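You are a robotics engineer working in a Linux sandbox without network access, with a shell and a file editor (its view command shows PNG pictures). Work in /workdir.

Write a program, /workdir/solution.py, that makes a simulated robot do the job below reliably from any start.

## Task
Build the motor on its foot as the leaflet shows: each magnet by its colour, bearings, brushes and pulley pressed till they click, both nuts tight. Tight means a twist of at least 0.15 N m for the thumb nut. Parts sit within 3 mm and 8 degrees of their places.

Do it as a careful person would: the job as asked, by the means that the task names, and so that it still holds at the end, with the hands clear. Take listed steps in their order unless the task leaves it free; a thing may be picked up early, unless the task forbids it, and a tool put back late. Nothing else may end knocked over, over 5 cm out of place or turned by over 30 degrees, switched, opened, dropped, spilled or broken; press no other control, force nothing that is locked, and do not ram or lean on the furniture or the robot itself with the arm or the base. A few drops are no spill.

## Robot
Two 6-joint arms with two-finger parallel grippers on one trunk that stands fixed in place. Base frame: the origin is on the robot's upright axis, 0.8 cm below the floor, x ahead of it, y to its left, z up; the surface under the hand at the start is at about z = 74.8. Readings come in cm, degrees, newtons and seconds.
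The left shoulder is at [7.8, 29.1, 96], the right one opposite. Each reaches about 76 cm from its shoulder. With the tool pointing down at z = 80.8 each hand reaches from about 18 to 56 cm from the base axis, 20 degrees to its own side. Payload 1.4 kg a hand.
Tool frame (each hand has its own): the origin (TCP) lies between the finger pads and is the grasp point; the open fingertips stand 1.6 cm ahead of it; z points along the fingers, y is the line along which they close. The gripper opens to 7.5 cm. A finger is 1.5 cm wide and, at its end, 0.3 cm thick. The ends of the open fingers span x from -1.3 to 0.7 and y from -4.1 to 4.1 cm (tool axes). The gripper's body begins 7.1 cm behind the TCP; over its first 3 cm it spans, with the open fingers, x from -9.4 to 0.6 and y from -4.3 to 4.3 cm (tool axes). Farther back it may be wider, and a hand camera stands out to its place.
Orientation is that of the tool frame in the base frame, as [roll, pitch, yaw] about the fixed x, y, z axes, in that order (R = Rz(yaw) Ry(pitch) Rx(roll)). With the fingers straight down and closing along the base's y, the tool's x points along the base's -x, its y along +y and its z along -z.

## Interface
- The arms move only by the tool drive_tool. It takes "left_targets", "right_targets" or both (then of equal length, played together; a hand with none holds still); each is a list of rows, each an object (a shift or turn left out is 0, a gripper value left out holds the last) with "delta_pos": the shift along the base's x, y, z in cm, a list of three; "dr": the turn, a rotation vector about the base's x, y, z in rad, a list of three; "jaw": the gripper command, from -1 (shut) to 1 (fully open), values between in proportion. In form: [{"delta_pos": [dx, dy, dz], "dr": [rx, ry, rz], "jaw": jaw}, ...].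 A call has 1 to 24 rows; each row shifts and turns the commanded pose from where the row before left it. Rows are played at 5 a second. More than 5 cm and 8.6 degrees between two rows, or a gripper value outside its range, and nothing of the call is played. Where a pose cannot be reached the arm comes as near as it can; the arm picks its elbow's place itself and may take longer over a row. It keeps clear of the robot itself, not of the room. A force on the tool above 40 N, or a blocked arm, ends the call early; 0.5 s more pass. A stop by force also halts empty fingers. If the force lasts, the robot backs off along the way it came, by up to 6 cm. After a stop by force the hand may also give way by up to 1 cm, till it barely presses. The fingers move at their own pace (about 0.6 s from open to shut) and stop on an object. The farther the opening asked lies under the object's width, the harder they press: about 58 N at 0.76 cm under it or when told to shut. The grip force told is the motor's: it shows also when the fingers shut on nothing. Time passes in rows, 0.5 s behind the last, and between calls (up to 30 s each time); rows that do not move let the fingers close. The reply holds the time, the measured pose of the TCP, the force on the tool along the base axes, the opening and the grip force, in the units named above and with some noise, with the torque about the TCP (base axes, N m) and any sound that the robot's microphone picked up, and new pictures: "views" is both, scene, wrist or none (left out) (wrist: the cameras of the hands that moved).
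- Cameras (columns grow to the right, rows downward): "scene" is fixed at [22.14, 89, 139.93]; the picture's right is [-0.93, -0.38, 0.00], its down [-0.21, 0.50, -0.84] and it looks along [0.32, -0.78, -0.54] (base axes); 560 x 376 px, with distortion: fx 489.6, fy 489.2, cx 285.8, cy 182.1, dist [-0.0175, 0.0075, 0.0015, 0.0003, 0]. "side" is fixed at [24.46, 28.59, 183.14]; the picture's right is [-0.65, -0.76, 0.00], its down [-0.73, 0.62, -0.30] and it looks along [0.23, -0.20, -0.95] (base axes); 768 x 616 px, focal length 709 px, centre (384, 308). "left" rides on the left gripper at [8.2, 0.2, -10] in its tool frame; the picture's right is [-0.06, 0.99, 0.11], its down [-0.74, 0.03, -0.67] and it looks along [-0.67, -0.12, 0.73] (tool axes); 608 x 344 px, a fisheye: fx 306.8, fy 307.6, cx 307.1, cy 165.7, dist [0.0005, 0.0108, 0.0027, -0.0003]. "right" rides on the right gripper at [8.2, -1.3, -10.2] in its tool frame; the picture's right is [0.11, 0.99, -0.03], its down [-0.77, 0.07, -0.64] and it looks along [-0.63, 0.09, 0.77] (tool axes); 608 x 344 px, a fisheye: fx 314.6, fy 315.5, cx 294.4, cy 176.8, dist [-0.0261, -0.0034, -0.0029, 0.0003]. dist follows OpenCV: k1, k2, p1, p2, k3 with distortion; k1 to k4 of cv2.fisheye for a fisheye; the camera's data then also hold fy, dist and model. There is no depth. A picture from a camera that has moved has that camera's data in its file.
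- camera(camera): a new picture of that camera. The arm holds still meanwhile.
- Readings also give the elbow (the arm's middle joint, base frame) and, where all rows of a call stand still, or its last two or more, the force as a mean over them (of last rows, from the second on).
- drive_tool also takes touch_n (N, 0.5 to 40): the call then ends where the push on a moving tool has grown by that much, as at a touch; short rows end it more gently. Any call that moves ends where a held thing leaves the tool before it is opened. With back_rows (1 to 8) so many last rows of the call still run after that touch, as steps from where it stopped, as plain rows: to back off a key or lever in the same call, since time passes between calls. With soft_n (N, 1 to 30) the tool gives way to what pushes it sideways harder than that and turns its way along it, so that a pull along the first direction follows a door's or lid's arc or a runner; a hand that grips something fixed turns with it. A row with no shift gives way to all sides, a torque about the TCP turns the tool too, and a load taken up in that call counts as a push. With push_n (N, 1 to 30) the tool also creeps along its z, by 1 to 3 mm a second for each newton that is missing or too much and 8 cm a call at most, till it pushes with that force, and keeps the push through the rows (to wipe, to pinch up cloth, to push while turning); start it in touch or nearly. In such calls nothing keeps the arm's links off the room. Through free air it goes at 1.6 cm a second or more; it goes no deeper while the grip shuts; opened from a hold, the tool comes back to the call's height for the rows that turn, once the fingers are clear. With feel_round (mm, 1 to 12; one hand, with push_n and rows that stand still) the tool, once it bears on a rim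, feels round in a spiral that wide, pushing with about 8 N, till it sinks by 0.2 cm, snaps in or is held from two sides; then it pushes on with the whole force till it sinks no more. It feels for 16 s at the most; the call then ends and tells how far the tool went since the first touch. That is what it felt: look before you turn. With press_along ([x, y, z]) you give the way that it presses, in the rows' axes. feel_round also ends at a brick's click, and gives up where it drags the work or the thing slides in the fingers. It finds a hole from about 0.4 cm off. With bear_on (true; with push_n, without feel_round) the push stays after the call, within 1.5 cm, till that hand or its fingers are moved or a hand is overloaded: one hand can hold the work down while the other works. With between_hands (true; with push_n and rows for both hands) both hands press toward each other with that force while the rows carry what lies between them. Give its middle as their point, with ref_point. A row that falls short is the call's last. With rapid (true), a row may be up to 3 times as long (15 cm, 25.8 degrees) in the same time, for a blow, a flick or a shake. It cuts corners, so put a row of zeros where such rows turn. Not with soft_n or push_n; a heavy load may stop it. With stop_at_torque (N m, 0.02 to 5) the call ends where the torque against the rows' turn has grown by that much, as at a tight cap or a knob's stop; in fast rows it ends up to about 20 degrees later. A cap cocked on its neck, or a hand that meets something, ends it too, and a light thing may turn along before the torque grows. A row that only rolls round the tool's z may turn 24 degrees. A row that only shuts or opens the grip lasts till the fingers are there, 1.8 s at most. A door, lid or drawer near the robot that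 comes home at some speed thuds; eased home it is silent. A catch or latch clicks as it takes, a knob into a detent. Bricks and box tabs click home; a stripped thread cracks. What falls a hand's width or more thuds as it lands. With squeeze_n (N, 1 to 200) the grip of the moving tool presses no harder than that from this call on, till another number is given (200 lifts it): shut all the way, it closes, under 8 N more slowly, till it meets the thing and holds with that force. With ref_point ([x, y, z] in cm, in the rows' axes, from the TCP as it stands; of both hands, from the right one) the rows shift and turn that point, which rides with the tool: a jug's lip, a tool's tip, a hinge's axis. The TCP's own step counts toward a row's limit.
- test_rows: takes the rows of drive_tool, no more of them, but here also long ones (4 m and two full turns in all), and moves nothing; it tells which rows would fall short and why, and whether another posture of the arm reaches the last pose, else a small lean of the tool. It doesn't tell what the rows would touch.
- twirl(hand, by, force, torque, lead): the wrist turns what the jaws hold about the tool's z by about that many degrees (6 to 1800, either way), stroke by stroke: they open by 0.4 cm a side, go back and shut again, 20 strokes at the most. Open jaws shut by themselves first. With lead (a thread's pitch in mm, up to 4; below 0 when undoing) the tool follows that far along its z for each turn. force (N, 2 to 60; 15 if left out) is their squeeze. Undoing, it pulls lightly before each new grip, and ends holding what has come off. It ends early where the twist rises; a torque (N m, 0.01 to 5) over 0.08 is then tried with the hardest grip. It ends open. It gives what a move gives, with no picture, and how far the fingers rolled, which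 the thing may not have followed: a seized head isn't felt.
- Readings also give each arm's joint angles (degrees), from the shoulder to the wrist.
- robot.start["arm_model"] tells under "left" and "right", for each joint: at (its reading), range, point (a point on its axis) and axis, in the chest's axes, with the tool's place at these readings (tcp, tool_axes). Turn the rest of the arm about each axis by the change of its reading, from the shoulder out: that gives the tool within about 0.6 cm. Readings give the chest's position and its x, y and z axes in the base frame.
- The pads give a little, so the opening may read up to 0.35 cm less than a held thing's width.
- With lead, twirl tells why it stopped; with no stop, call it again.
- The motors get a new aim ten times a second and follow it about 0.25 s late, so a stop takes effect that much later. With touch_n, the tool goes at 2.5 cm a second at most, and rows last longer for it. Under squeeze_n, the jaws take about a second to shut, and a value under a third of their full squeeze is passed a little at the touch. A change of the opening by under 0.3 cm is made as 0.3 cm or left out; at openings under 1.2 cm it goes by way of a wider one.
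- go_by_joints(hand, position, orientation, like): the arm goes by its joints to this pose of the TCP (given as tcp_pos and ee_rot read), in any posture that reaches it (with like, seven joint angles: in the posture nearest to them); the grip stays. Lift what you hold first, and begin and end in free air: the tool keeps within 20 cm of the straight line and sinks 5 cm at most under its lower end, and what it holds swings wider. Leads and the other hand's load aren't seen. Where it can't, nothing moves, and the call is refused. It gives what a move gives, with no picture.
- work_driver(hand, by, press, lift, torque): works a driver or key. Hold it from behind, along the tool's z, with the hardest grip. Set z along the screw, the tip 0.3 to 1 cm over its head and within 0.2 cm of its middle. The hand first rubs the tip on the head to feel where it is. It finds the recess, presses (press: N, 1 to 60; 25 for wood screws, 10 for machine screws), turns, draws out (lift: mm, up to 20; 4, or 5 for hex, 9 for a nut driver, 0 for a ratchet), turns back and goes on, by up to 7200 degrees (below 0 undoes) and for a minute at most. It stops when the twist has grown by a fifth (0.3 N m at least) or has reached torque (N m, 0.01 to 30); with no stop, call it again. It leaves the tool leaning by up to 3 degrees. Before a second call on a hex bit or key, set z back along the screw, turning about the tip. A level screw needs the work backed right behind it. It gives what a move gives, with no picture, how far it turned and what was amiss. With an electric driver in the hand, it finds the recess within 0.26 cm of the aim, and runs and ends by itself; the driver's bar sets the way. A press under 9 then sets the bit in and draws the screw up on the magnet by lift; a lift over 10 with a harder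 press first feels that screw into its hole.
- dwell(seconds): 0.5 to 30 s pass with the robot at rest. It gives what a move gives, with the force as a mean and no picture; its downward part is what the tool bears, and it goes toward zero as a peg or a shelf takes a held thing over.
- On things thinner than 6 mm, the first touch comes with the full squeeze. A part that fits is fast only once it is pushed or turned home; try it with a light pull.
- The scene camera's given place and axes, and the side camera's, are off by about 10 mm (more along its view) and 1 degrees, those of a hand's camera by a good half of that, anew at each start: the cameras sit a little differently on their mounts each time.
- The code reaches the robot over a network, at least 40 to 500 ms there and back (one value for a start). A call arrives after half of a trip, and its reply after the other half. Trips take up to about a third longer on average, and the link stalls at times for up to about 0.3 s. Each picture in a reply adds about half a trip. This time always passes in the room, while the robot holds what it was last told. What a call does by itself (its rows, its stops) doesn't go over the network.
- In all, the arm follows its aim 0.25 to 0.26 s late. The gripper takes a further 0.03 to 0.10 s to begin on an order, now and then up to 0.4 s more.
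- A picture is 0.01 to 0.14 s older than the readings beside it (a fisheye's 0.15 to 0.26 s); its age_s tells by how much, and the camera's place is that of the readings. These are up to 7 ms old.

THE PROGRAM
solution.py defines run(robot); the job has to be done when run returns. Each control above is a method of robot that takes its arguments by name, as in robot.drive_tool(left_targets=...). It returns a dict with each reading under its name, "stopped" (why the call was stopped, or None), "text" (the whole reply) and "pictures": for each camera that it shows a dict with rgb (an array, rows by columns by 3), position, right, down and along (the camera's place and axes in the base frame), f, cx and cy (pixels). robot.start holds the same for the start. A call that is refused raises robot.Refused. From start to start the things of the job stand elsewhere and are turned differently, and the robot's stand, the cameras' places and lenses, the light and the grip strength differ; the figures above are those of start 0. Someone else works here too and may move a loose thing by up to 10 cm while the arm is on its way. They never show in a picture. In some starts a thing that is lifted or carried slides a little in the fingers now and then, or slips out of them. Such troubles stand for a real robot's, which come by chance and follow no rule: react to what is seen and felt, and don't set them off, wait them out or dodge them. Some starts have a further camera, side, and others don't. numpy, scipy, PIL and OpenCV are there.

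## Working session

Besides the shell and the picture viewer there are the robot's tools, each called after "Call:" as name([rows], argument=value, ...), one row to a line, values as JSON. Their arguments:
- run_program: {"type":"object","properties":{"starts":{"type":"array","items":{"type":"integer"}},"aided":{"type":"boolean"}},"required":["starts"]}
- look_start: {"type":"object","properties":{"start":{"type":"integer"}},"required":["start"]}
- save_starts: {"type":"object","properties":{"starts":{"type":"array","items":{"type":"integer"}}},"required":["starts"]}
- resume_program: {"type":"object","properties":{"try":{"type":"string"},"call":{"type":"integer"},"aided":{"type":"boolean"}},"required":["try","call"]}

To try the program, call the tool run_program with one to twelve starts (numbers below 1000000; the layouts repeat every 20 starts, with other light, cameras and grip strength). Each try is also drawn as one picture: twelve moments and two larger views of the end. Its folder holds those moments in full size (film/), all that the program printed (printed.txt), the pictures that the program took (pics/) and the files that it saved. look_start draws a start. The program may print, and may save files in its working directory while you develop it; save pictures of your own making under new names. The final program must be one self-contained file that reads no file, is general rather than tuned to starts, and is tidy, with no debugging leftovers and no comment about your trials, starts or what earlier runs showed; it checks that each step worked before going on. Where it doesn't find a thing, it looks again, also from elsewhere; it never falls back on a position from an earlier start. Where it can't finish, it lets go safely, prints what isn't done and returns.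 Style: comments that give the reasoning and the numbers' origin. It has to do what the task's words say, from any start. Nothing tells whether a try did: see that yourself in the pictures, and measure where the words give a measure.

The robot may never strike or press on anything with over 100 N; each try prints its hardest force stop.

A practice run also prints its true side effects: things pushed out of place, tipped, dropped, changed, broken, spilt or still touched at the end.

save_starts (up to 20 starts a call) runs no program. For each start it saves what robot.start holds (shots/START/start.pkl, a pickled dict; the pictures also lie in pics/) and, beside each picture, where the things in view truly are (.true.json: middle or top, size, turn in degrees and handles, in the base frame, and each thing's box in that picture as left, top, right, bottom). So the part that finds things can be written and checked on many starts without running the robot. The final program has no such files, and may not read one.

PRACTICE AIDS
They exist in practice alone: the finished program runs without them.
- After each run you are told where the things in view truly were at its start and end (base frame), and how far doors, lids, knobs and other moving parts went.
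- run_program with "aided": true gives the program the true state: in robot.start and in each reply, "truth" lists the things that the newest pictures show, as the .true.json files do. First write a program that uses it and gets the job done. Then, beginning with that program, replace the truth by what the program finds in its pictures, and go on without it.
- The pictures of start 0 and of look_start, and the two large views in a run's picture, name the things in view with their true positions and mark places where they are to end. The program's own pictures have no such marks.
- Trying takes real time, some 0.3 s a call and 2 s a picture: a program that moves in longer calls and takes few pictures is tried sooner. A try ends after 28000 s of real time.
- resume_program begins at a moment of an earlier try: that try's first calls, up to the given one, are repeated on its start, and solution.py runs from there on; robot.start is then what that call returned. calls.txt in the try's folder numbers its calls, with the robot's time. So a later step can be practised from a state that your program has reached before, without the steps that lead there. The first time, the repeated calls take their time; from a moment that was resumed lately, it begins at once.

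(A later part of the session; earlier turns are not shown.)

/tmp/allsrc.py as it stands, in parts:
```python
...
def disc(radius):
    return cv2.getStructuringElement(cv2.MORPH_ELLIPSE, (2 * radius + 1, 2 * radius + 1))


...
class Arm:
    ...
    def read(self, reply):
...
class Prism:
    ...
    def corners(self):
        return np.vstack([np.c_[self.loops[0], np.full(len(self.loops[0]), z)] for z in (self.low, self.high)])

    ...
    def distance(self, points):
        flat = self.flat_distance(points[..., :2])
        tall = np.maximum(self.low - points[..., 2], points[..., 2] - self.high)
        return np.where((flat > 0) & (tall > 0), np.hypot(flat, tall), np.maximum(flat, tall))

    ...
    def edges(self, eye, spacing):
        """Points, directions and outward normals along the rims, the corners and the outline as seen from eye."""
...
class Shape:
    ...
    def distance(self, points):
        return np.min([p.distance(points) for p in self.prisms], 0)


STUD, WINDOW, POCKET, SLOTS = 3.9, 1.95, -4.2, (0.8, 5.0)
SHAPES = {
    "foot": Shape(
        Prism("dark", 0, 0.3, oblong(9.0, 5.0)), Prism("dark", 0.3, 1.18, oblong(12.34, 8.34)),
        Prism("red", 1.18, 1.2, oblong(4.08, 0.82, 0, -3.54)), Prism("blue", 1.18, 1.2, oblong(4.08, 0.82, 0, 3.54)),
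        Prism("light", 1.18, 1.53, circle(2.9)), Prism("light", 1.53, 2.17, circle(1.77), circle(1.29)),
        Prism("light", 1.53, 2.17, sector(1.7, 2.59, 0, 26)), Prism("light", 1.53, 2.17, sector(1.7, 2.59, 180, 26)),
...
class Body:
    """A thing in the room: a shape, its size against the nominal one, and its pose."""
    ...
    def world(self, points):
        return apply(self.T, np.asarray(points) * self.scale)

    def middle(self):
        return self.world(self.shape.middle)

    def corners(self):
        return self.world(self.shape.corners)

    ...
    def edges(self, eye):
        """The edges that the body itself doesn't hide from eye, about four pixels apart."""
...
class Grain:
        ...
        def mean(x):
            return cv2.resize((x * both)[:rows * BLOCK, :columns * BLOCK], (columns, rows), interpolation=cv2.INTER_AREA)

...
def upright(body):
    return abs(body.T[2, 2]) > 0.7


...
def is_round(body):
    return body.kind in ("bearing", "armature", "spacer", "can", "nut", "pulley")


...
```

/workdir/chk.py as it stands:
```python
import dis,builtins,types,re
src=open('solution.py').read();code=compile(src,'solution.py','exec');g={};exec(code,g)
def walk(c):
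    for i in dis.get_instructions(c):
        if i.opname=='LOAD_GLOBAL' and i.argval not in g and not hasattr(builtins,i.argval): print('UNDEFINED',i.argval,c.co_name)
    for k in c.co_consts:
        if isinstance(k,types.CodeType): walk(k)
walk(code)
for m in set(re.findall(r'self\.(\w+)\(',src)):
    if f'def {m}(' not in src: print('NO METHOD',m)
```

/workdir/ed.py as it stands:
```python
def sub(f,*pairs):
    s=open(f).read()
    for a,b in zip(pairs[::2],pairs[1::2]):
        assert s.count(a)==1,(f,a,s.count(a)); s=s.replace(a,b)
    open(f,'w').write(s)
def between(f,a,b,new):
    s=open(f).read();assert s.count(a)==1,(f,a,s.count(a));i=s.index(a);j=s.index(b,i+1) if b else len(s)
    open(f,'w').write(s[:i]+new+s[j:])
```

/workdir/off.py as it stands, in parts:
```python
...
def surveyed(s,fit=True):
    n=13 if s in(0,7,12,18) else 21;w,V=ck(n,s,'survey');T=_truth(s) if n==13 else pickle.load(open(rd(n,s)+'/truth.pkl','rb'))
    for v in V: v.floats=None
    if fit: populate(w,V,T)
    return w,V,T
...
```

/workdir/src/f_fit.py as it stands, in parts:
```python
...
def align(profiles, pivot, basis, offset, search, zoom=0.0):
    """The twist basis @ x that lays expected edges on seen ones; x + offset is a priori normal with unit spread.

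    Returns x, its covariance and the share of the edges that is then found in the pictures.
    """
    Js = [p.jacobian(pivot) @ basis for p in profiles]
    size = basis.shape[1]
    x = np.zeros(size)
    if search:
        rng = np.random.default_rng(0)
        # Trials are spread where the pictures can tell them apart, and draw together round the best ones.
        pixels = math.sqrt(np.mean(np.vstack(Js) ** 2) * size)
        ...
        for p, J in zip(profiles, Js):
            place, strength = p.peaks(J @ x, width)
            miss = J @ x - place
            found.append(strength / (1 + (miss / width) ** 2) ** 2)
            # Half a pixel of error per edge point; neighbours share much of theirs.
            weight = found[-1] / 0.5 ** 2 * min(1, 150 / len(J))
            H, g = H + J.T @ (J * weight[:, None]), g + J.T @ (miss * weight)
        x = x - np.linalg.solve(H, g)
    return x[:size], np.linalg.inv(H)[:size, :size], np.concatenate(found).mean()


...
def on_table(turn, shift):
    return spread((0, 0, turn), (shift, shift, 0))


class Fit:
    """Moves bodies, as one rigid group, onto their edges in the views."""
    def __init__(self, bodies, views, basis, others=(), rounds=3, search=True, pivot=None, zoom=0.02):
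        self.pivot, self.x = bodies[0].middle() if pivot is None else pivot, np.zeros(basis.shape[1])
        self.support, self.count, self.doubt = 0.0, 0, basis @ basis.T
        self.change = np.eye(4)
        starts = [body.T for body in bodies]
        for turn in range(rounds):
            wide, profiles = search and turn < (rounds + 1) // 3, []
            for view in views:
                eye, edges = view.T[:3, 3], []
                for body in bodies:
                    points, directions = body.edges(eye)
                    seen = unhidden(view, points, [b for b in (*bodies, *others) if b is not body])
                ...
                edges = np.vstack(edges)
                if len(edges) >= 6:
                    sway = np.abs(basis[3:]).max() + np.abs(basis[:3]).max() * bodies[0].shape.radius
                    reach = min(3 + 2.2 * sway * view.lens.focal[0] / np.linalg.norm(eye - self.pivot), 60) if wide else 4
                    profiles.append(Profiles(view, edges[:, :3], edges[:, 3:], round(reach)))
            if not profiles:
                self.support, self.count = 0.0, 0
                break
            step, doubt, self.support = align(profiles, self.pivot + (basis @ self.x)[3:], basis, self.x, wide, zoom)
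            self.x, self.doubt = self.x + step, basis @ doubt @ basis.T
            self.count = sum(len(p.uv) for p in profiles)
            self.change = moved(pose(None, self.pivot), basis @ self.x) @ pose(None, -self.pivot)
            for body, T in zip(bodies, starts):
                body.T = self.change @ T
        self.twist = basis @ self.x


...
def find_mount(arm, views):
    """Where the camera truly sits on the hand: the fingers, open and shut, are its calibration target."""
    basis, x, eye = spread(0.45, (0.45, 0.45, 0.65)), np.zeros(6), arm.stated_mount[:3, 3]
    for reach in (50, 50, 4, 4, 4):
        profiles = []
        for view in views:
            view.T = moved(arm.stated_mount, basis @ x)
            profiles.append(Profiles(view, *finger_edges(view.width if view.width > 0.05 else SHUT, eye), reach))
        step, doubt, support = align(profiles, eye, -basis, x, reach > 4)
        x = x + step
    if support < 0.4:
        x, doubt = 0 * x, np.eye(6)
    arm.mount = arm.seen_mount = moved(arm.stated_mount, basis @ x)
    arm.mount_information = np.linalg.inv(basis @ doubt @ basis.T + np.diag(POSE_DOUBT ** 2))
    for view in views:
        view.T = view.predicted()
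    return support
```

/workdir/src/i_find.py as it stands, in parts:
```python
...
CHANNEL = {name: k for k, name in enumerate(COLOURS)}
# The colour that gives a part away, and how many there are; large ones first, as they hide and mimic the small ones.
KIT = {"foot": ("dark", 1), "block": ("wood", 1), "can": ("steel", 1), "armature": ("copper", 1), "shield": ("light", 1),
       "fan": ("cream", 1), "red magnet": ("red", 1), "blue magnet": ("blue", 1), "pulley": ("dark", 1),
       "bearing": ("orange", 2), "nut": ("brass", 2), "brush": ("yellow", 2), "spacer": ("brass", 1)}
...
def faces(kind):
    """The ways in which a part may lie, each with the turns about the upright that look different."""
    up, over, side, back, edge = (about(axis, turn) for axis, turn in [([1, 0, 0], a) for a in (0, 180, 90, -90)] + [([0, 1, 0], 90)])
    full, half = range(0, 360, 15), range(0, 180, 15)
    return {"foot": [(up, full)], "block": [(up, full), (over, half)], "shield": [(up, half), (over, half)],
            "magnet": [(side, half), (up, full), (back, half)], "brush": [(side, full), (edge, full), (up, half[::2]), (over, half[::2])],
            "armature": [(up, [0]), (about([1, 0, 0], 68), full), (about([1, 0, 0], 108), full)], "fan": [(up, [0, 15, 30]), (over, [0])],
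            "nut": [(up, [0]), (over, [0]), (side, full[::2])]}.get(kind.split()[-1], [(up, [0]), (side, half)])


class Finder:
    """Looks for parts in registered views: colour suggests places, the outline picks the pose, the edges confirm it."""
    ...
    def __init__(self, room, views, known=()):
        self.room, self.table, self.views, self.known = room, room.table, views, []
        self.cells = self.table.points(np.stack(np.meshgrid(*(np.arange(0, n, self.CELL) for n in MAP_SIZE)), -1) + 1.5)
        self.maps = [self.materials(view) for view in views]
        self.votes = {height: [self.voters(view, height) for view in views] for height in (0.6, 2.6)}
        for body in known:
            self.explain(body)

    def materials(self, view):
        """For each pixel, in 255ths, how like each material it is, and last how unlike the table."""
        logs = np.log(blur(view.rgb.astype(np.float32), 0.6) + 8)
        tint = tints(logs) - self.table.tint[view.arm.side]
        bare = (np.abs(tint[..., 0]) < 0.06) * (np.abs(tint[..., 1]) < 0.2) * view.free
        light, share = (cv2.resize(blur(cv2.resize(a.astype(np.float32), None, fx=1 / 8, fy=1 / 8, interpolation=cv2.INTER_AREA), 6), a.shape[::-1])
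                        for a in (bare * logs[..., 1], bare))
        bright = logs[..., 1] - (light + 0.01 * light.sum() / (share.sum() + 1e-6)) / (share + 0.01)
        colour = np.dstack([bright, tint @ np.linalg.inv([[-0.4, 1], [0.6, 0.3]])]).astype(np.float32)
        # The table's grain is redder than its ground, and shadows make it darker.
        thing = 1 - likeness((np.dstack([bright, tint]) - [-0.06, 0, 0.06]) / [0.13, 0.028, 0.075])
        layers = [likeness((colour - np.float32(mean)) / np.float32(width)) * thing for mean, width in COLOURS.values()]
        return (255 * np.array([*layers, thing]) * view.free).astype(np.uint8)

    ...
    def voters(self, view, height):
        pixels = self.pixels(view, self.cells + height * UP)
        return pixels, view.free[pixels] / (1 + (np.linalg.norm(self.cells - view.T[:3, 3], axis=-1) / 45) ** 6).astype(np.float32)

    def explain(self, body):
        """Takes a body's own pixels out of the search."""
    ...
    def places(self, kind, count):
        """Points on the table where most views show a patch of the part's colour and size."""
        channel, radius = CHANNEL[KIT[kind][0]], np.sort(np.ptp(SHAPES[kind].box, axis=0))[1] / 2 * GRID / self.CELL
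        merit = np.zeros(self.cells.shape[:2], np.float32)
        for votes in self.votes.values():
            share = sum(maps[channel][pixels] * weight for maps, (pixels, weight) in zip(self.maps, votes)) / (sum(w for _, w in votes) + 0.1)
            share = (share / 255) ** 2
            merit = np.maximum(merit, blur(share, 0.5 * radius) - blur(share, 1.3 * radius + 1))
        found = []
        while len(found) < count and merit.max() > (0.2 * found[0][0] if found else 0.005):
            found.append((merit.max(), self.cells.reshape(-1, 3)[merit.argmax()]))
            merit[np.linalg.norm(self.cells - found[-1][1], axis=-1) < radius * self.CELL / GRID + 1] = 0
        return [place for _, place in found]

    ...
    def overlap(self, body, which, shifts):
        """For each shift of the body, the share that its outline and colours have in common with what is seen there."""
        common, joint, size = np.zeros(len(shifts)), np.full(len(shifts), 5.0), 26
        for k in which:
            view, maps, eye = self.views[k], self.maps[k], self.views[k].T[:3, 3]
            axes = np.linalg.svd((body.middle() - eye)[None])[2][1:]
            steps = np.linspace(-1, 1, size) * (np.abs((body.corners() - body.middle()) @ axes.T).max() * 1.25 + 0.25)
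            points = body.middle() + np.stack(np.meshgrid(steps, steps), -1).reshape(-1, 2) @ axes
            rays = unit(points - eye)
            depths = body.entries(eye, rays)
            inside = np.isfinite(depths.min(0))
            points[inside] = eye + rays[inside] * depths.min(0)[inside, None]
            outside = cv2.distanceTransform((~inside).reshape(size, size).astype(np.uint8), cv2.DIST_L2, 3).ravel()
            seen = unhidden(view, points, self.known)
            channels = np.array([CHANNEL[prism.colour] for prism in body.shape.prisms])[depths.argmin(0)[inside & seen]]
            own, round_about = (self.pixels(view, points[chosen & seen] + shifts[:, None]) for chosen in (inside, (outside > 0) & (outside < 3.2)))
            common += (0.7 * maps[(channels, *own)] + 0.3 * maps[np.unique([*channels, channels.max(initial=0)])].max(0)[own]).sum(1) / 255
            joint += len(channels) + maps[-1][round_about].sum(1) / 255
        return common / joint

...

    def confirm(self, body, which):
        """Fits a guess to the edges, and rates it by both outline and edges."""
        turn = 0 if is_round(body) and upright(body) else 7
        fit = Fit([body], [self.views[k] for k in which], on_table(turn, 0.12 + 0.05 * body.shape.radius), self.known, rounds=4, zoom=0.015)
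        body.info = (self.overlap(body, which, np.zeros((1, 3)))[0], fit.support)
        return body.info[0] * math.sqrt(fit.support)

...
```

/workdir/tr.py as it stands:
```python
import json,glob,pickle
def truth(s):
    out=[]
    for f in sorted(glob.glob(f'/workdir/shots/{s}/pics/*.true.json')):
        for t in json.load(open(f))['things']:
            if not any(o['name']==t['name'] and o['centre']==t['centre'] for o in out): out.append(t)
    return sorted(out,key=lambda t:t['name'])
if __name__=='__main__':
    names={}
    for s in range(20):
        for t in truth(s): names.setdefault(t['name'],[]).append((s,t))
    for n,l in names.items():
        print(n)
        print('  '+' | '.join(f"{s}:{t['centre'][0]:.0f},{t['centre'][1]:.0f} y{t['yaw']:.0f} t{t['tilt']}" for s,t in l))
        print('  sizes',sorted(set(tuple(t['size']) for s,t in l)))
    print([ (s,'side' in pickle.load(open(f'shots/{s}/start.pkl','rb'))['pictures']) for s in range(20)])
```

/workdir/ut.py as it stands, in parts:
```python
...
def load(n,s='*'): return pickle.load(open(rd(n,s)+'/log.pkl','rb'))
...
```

View /tmp/a.png

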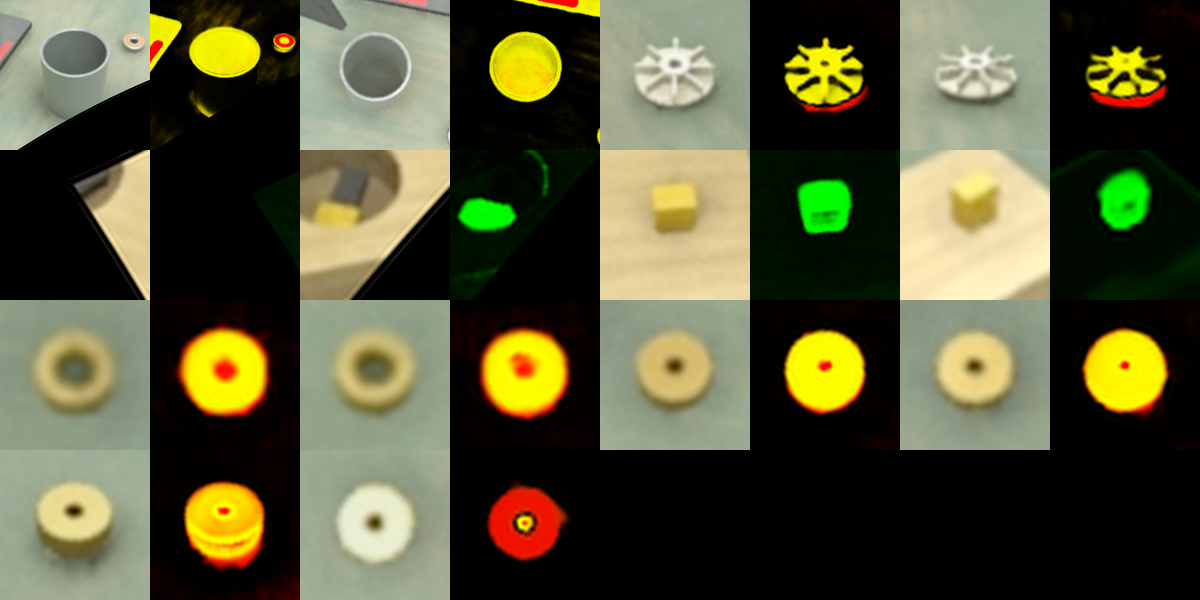

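```bash
cd /workdir && python3 - <<'E'
from ed import *
f='src/f_fit.py'
sub(f,'Returns x, its covariance and the share of the edges that is then found in the pictures.','Returns x, its covariance, the share of the edges that is then found, and how large things look against their models.',
'np.concatenate(found).mean()\n','np.concatenate(found).mean(), 1 - zoom * np.average(x[size:], weights=[f.sum() + 1 for f in found])\n',
'step, doubt, self.support = align','step, doubt, self.support, self.size = align','step, doubt, support = align','step, doubt, support, _ = align',
'self.change = np.eye(4)','self.change, self.size = np.eye(4), 1.0')
f='src/i_find.py'
sub(f,'''        self.votes = {height: [self.voters(view, height) for view in views] for height in (0.6, 2.6)}
''','''        self.votes = {height: [self.voters(view, height) for view in views] for height in (0.6, 1.8, 5.0)}
        # Parts lie in gaps of the bare table that are less than 16 cm wide; the leaflet and the room are wider.
        bare = np.pad((self.table.weight[::self.CELL, ::self.CELL] > 0).astype(np.uint8), 20)
        bare = cv2.morphologyEx(bare, cv2.MORPH_OPEN, disc(2))
        self.on_table = cv2.morphologyEx(bare, cv2.MORPH_CLOSE, disc(16))[20:-20, 20:-20]
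''',
'''        return (255 * np.array(''','''        for metal in ("steel", "brass", "copper"):
            layers[CHANNEL[metal]] = np.maximum(layers[CHANNEL[metal]], np.clip(5 * bright - 1.1, 0, 0.5))       # it may glare
        return (255 * np.array(''',
'''        for votes in self.votes.values():
''','''        for votes in (votes for height, votes in self.votes.items() if height < SHAPES[kind].box[1, 2]):
''','''(share / 255) ** 2
''','''(share / 255) ** 2 * self.on_table
''',
'''(0.7 * maps[(channels, *own)] + 0.3 * maps[np.unique([*channels, channels.max(initial=0)])].max(0)[own]).sum(1) / 255''',
'''(0.8 * maps[(channels, *own)] + 0.2 * maps[np.unique(channels)[:, None, None], own[0], own[1]].max(0, initial=0)).sum(1) / 255''',
'''"foot": [(up, full)], "block": [(up, full), (over, half)]''','''"foot": [(up, half), (up, full[12:])], "block": [(up, half), (up, full[12:]), (over, half)]''',
'''how many there are; large ones first, as they hide and mimic the small ones.''','how many there are.')
between(f,'    def confirm(','','''    def confirm(self, body, which, sizing=False):
        """Fits a guess to the edges, and rates it by both outline and edges."""
        views = [self.views[k] for k in which]
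        basis = on_table(0 if is_round(body) and upright(body) else 7, 0.12 + 0.05 * body.shape.radius)
        for _ in range(3 * sizing):
            body.scale *= Fit([body], views, basis, self.known, zoom=0.04).size
        fit = Fit([body], views, basis, self.known, rounds=4, zoom=0.015)
        body.info = (self.overlap(body, which, np.zeros((1, 3)))[0], fit.support)
        return math.sqrt(body.info[0] * fit.support)

    def fits_in(self, body):
        inner = 0.8 * body.corners() + 0.2 * body.middle()
        return all(other.distance(inner).min() > -0.15 and np.linalg.norm(other.middle() - body.middle()) > 1.2 for other in self.known)

    def search(self, kind, scale, count):
        """Likely parts of a kind, as pairs of rating and body. Without a scale, their size is measured too."""
        places, found = self.places(kind, count + 4), []
        for block in (body for body in self.known if body.kind == "block" and body.T[2, 2] > 0 and kind == "brush"):
            places = [block.world([POCKET, 0, 0.6]), *(block.world([x, 0, 0.8]) for x in SLOTS), *(p for p in places if block.distance(p[None])[0] > 0.3)]
        for place in places:
            guesses = list(self.guesses(kind, scale or 1.0, place))
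            least = max(0.7 * max(share for share, _, _ in guesses), 0.2)
            rated = [(self.confirm(body, which, not scale), body) for share, body, which in guesses if share > least]
            found += sorted((pair for pair in rated if self.fits_in(pair[1])), key=lambda pair: pair[0])[-1:]
            if sum(merit > 0.55 for merit, _ in found) >= count:
                break
        return found

    def collect(self, wanted, scale):
        """Finds what it can of a list of kinds. Where two kinds claim one place, the better match has it."""
        wanted, found = list(wanted), []
        for least in (0.47, 0.36):
            rated = [pair for kind in dict.fromkeys(wanted) for pair in self.search(kind, scale, wanted.count(kind))]
            for merit, body in sorted(rated, key=lambda pair: -pair[0]):
                if merit > least and body.kind in wanted and self.fits_in(body):
                    wanted.remove(body.kind)
                    found.append(body)
                    self.explain(body)
                    body.merit = merit
                elif self.fits_in(body):
                    self.rejected.append((merit, body))
        return found
''')
sub(f,'        self.cells = ','        self.rejected = []\n        self.cells = ')
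E
cat > exp/det1.py <<'E'
exec(open('/workdir/off.py').read())
for s in map(int,sys.argv[1:]):
    w,V,T=surveyed(s,False);B=[Body(*b) for b in pickle.load(open(f'/tmp/bodies{s}.pkl','rb'))]
    t0=time.time();F=Finder(w.room,V);R=F.collect(['foot'],None);sc=R[0].scale;R+=F.collect(['block'],sc)
    R+=F.collect([k for k,(c,n) in list(KIT.items())[2:] for _ in range(n)],sc);out=[]
    for b in R:
        ts=[t for t in B if t.kind==b.kind];t=min(ts,key=lambda t:np.linalg.norm(t.middle()-b.middle())) if ts else b
        d=cdist(t.corners(),b.corners()).min(1).max() if b.kind not in('foot','block') or b.T[2,2]<0 else np.abs(t.corners()-b.corners()).max()
        if d>.3 or b.merit<.56: out.append('%s %.0f(%.0f,%.0f)'%(b.kind[:5],100*b.merit,100*b.info[0],100*b.info[1])+('!!%.1f'%d if d>.3 else ''))
    print(s,'%.0fs'%(time.time()-t0),len(R),'sc %.3f'%(sc/B[0].scale),', '.join(out),'| rej',*['%s %.0f@%.0f,%.0f'%(b.kind[:5],100*m,*b.middle()[:2]) for m,b in F.rejected if m>.3],flush=True);pickle.dump([(b.kind,b.T,b.scale) for b in R],open(f'/tmp/found{s}.pkl','wb'))
E
export OMP_NUM_THREADS=1; python3 exp/det1.py 0 1 2 3 4 5 6 7 > /tmp/o1 & python3 exp/det1.py 8 9 10 11 12 13 14 18 > /tmp/o2; wait; cat /tmp/o1 /tmp/o2
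```

```text
0 57s 16 sc 0.999 red m 64(61,67)!!1.8, fan 51(51,51), brush 49(39,61), brush 44(34,56) | rej brush 44@59,-24 fan 31@72,31
1 43s 16 sc 0.985 fan 52(58,47), can 51(48,53), brush 50(62,40)!!1.0, beari 49(63,37) | rej can 44@78,1 fan 33@72,67 can 32@73,-15
2 46s 14 sc 0.993 red m 65(66,65)!!1.8 | rej brush 36@64,-26 beari 31@19,-60 brush 36@64,-26
3 30s 16 sc 0.999  | rej
4 33s 16 sc 0.989  | rej
5 66s 16 sc 1.005 fan 64(81,51)!!0.6, beari 56(64,48), beari 55(66,46), brush 54(49,59), armat 48(49,47), brush 43(42,44) | rej brush 43@69,-27 brush 43@69,-27
6 46s 16 sc 0.996 can 56(63,50), brush 53(49,58), brush 49(42,57), armat 39(37,42) | rej armat 39@67,6 armat 39@67,6
7 29s 16 sc 0.995  | rej
8 48s 16 sc 0.989 brush 56(55,57), armat 55(67,45), beari 54(71,42), brush 53(61,46), beari 51(54,49) | rej
9 50s 16 sc 1.004 beari 55(66,46), fan 55(63,48), armat 54(47,63), brush 52(45,60), brush 50(43,58) | rej armat 34@50,68
10 32s 16 sc 0.992 brush 55(54,55), brush 53(55,52), space 53(53,52) | rej
11 64s 16 sc 0.993 brush 53(54,51), armat 52(49,56), can 51(58,45), brush 45(42,48) | rej brush 45@65,3 can 31@71,9
12 38s 16 sc 1.005 brush 54(57,50)!!0.3, space 53(66,42)!!0.9 | rej
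13 40s 16 sc 0.993 brush 57(53,62)!!1.1, armat 52(49,55), brush 50(44,58) | rej
14 31s 16 sc 0.998 beari 55(68,44) | rej
18 63s 16 sc 0.995 armat 53(41,69), fan 48(46,50), brush 55(50,62) | rej brush 33@19,-47 brush 33@19,-47
```

```bash
cd /workdir && ls && wc -l src/*.py exp/*.py && cat mk.sh mk2.sh sy.sh
```

```text
cam.py
chk.py
ed.py
exp
mk.sh
mk2.sh
mock.py
off.py
pics
runs
shots
solution.py
src
start0
sy.sh
tr.py
ut.py
   151 src/a_geom.py
    55 src/b_view.py
   198 src/c_arm.py
   235 src/d_shapes.py
   264 src/e_table.py
   164 src/f_fit.py
   135 src/g_room.py
   228 src/h_grasp.py
   184 src/i_find.py
    57 src/i_watch.py
   290 src/j_hands.py
   104 src/k_fitter.py
    34 exp/aid.py
   104 exp/ba1.py
    27 exp/ba2.py
    38 exp/ba3.py
    79 exp/base.py
    14 exp/col1.py
    10 exp/det1.py
    10 exp/det2.py
    44 exp/dev.py
    46 exp/dims.py
    11 exp/e1.py
    25 exp/e10.py
    10 exp/e11.py
     5 exp/e12.py
    31 exp/e2.py
    32 exp/e3.py
    33 exp/e4.py
    53 exp/e5.py
    17 exp/e6.py
    20 exp/e7.py
     7 exp/e8.py
    22 exp/e9.py
    33 exp/fing1.py
    54 exp/fing2.py
    62 exp/fing3.py
    22 exp/map20.py
    29 exp/meas.py
    31 exp/mockx.py
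    41 exp/off7.py
    47 exp/shapefit.py
   115 exp/steps.py
    18 exp/t1.py
    11 exp/t2.py
    14 exp/t3.py
    21 exp/t4.py
    22 exp/t5.py
     2 exp/tmpmask.py
  3259 total
cat src/*.py exp/dev.py "$@" > solution.py; python3 chk.py
# mock summary: mk2.sh START
OMP_NUM_THREADS=1 N=900 python3 mock.py $1 | grep -E "${G:-====|make room|fetch|CRASH|TRANSFER|NOROUTE|OUTLOOK|Error|Fail|, line}" | cut -c1-${C:-110} | tail -${T:-50}
# sy.sh RUN START [grep] : compact say.txt
cat runs/$(printf %03d $1)_start$2/say.txt | grep -v '^    ' | sed 's/  */ /g; s/\[ /[/g; s/ \]/]/g; s/\b0\././g' | grep -E "${3:-.}" | cut -c1-${C:-200} | tail -${T:-70}
```

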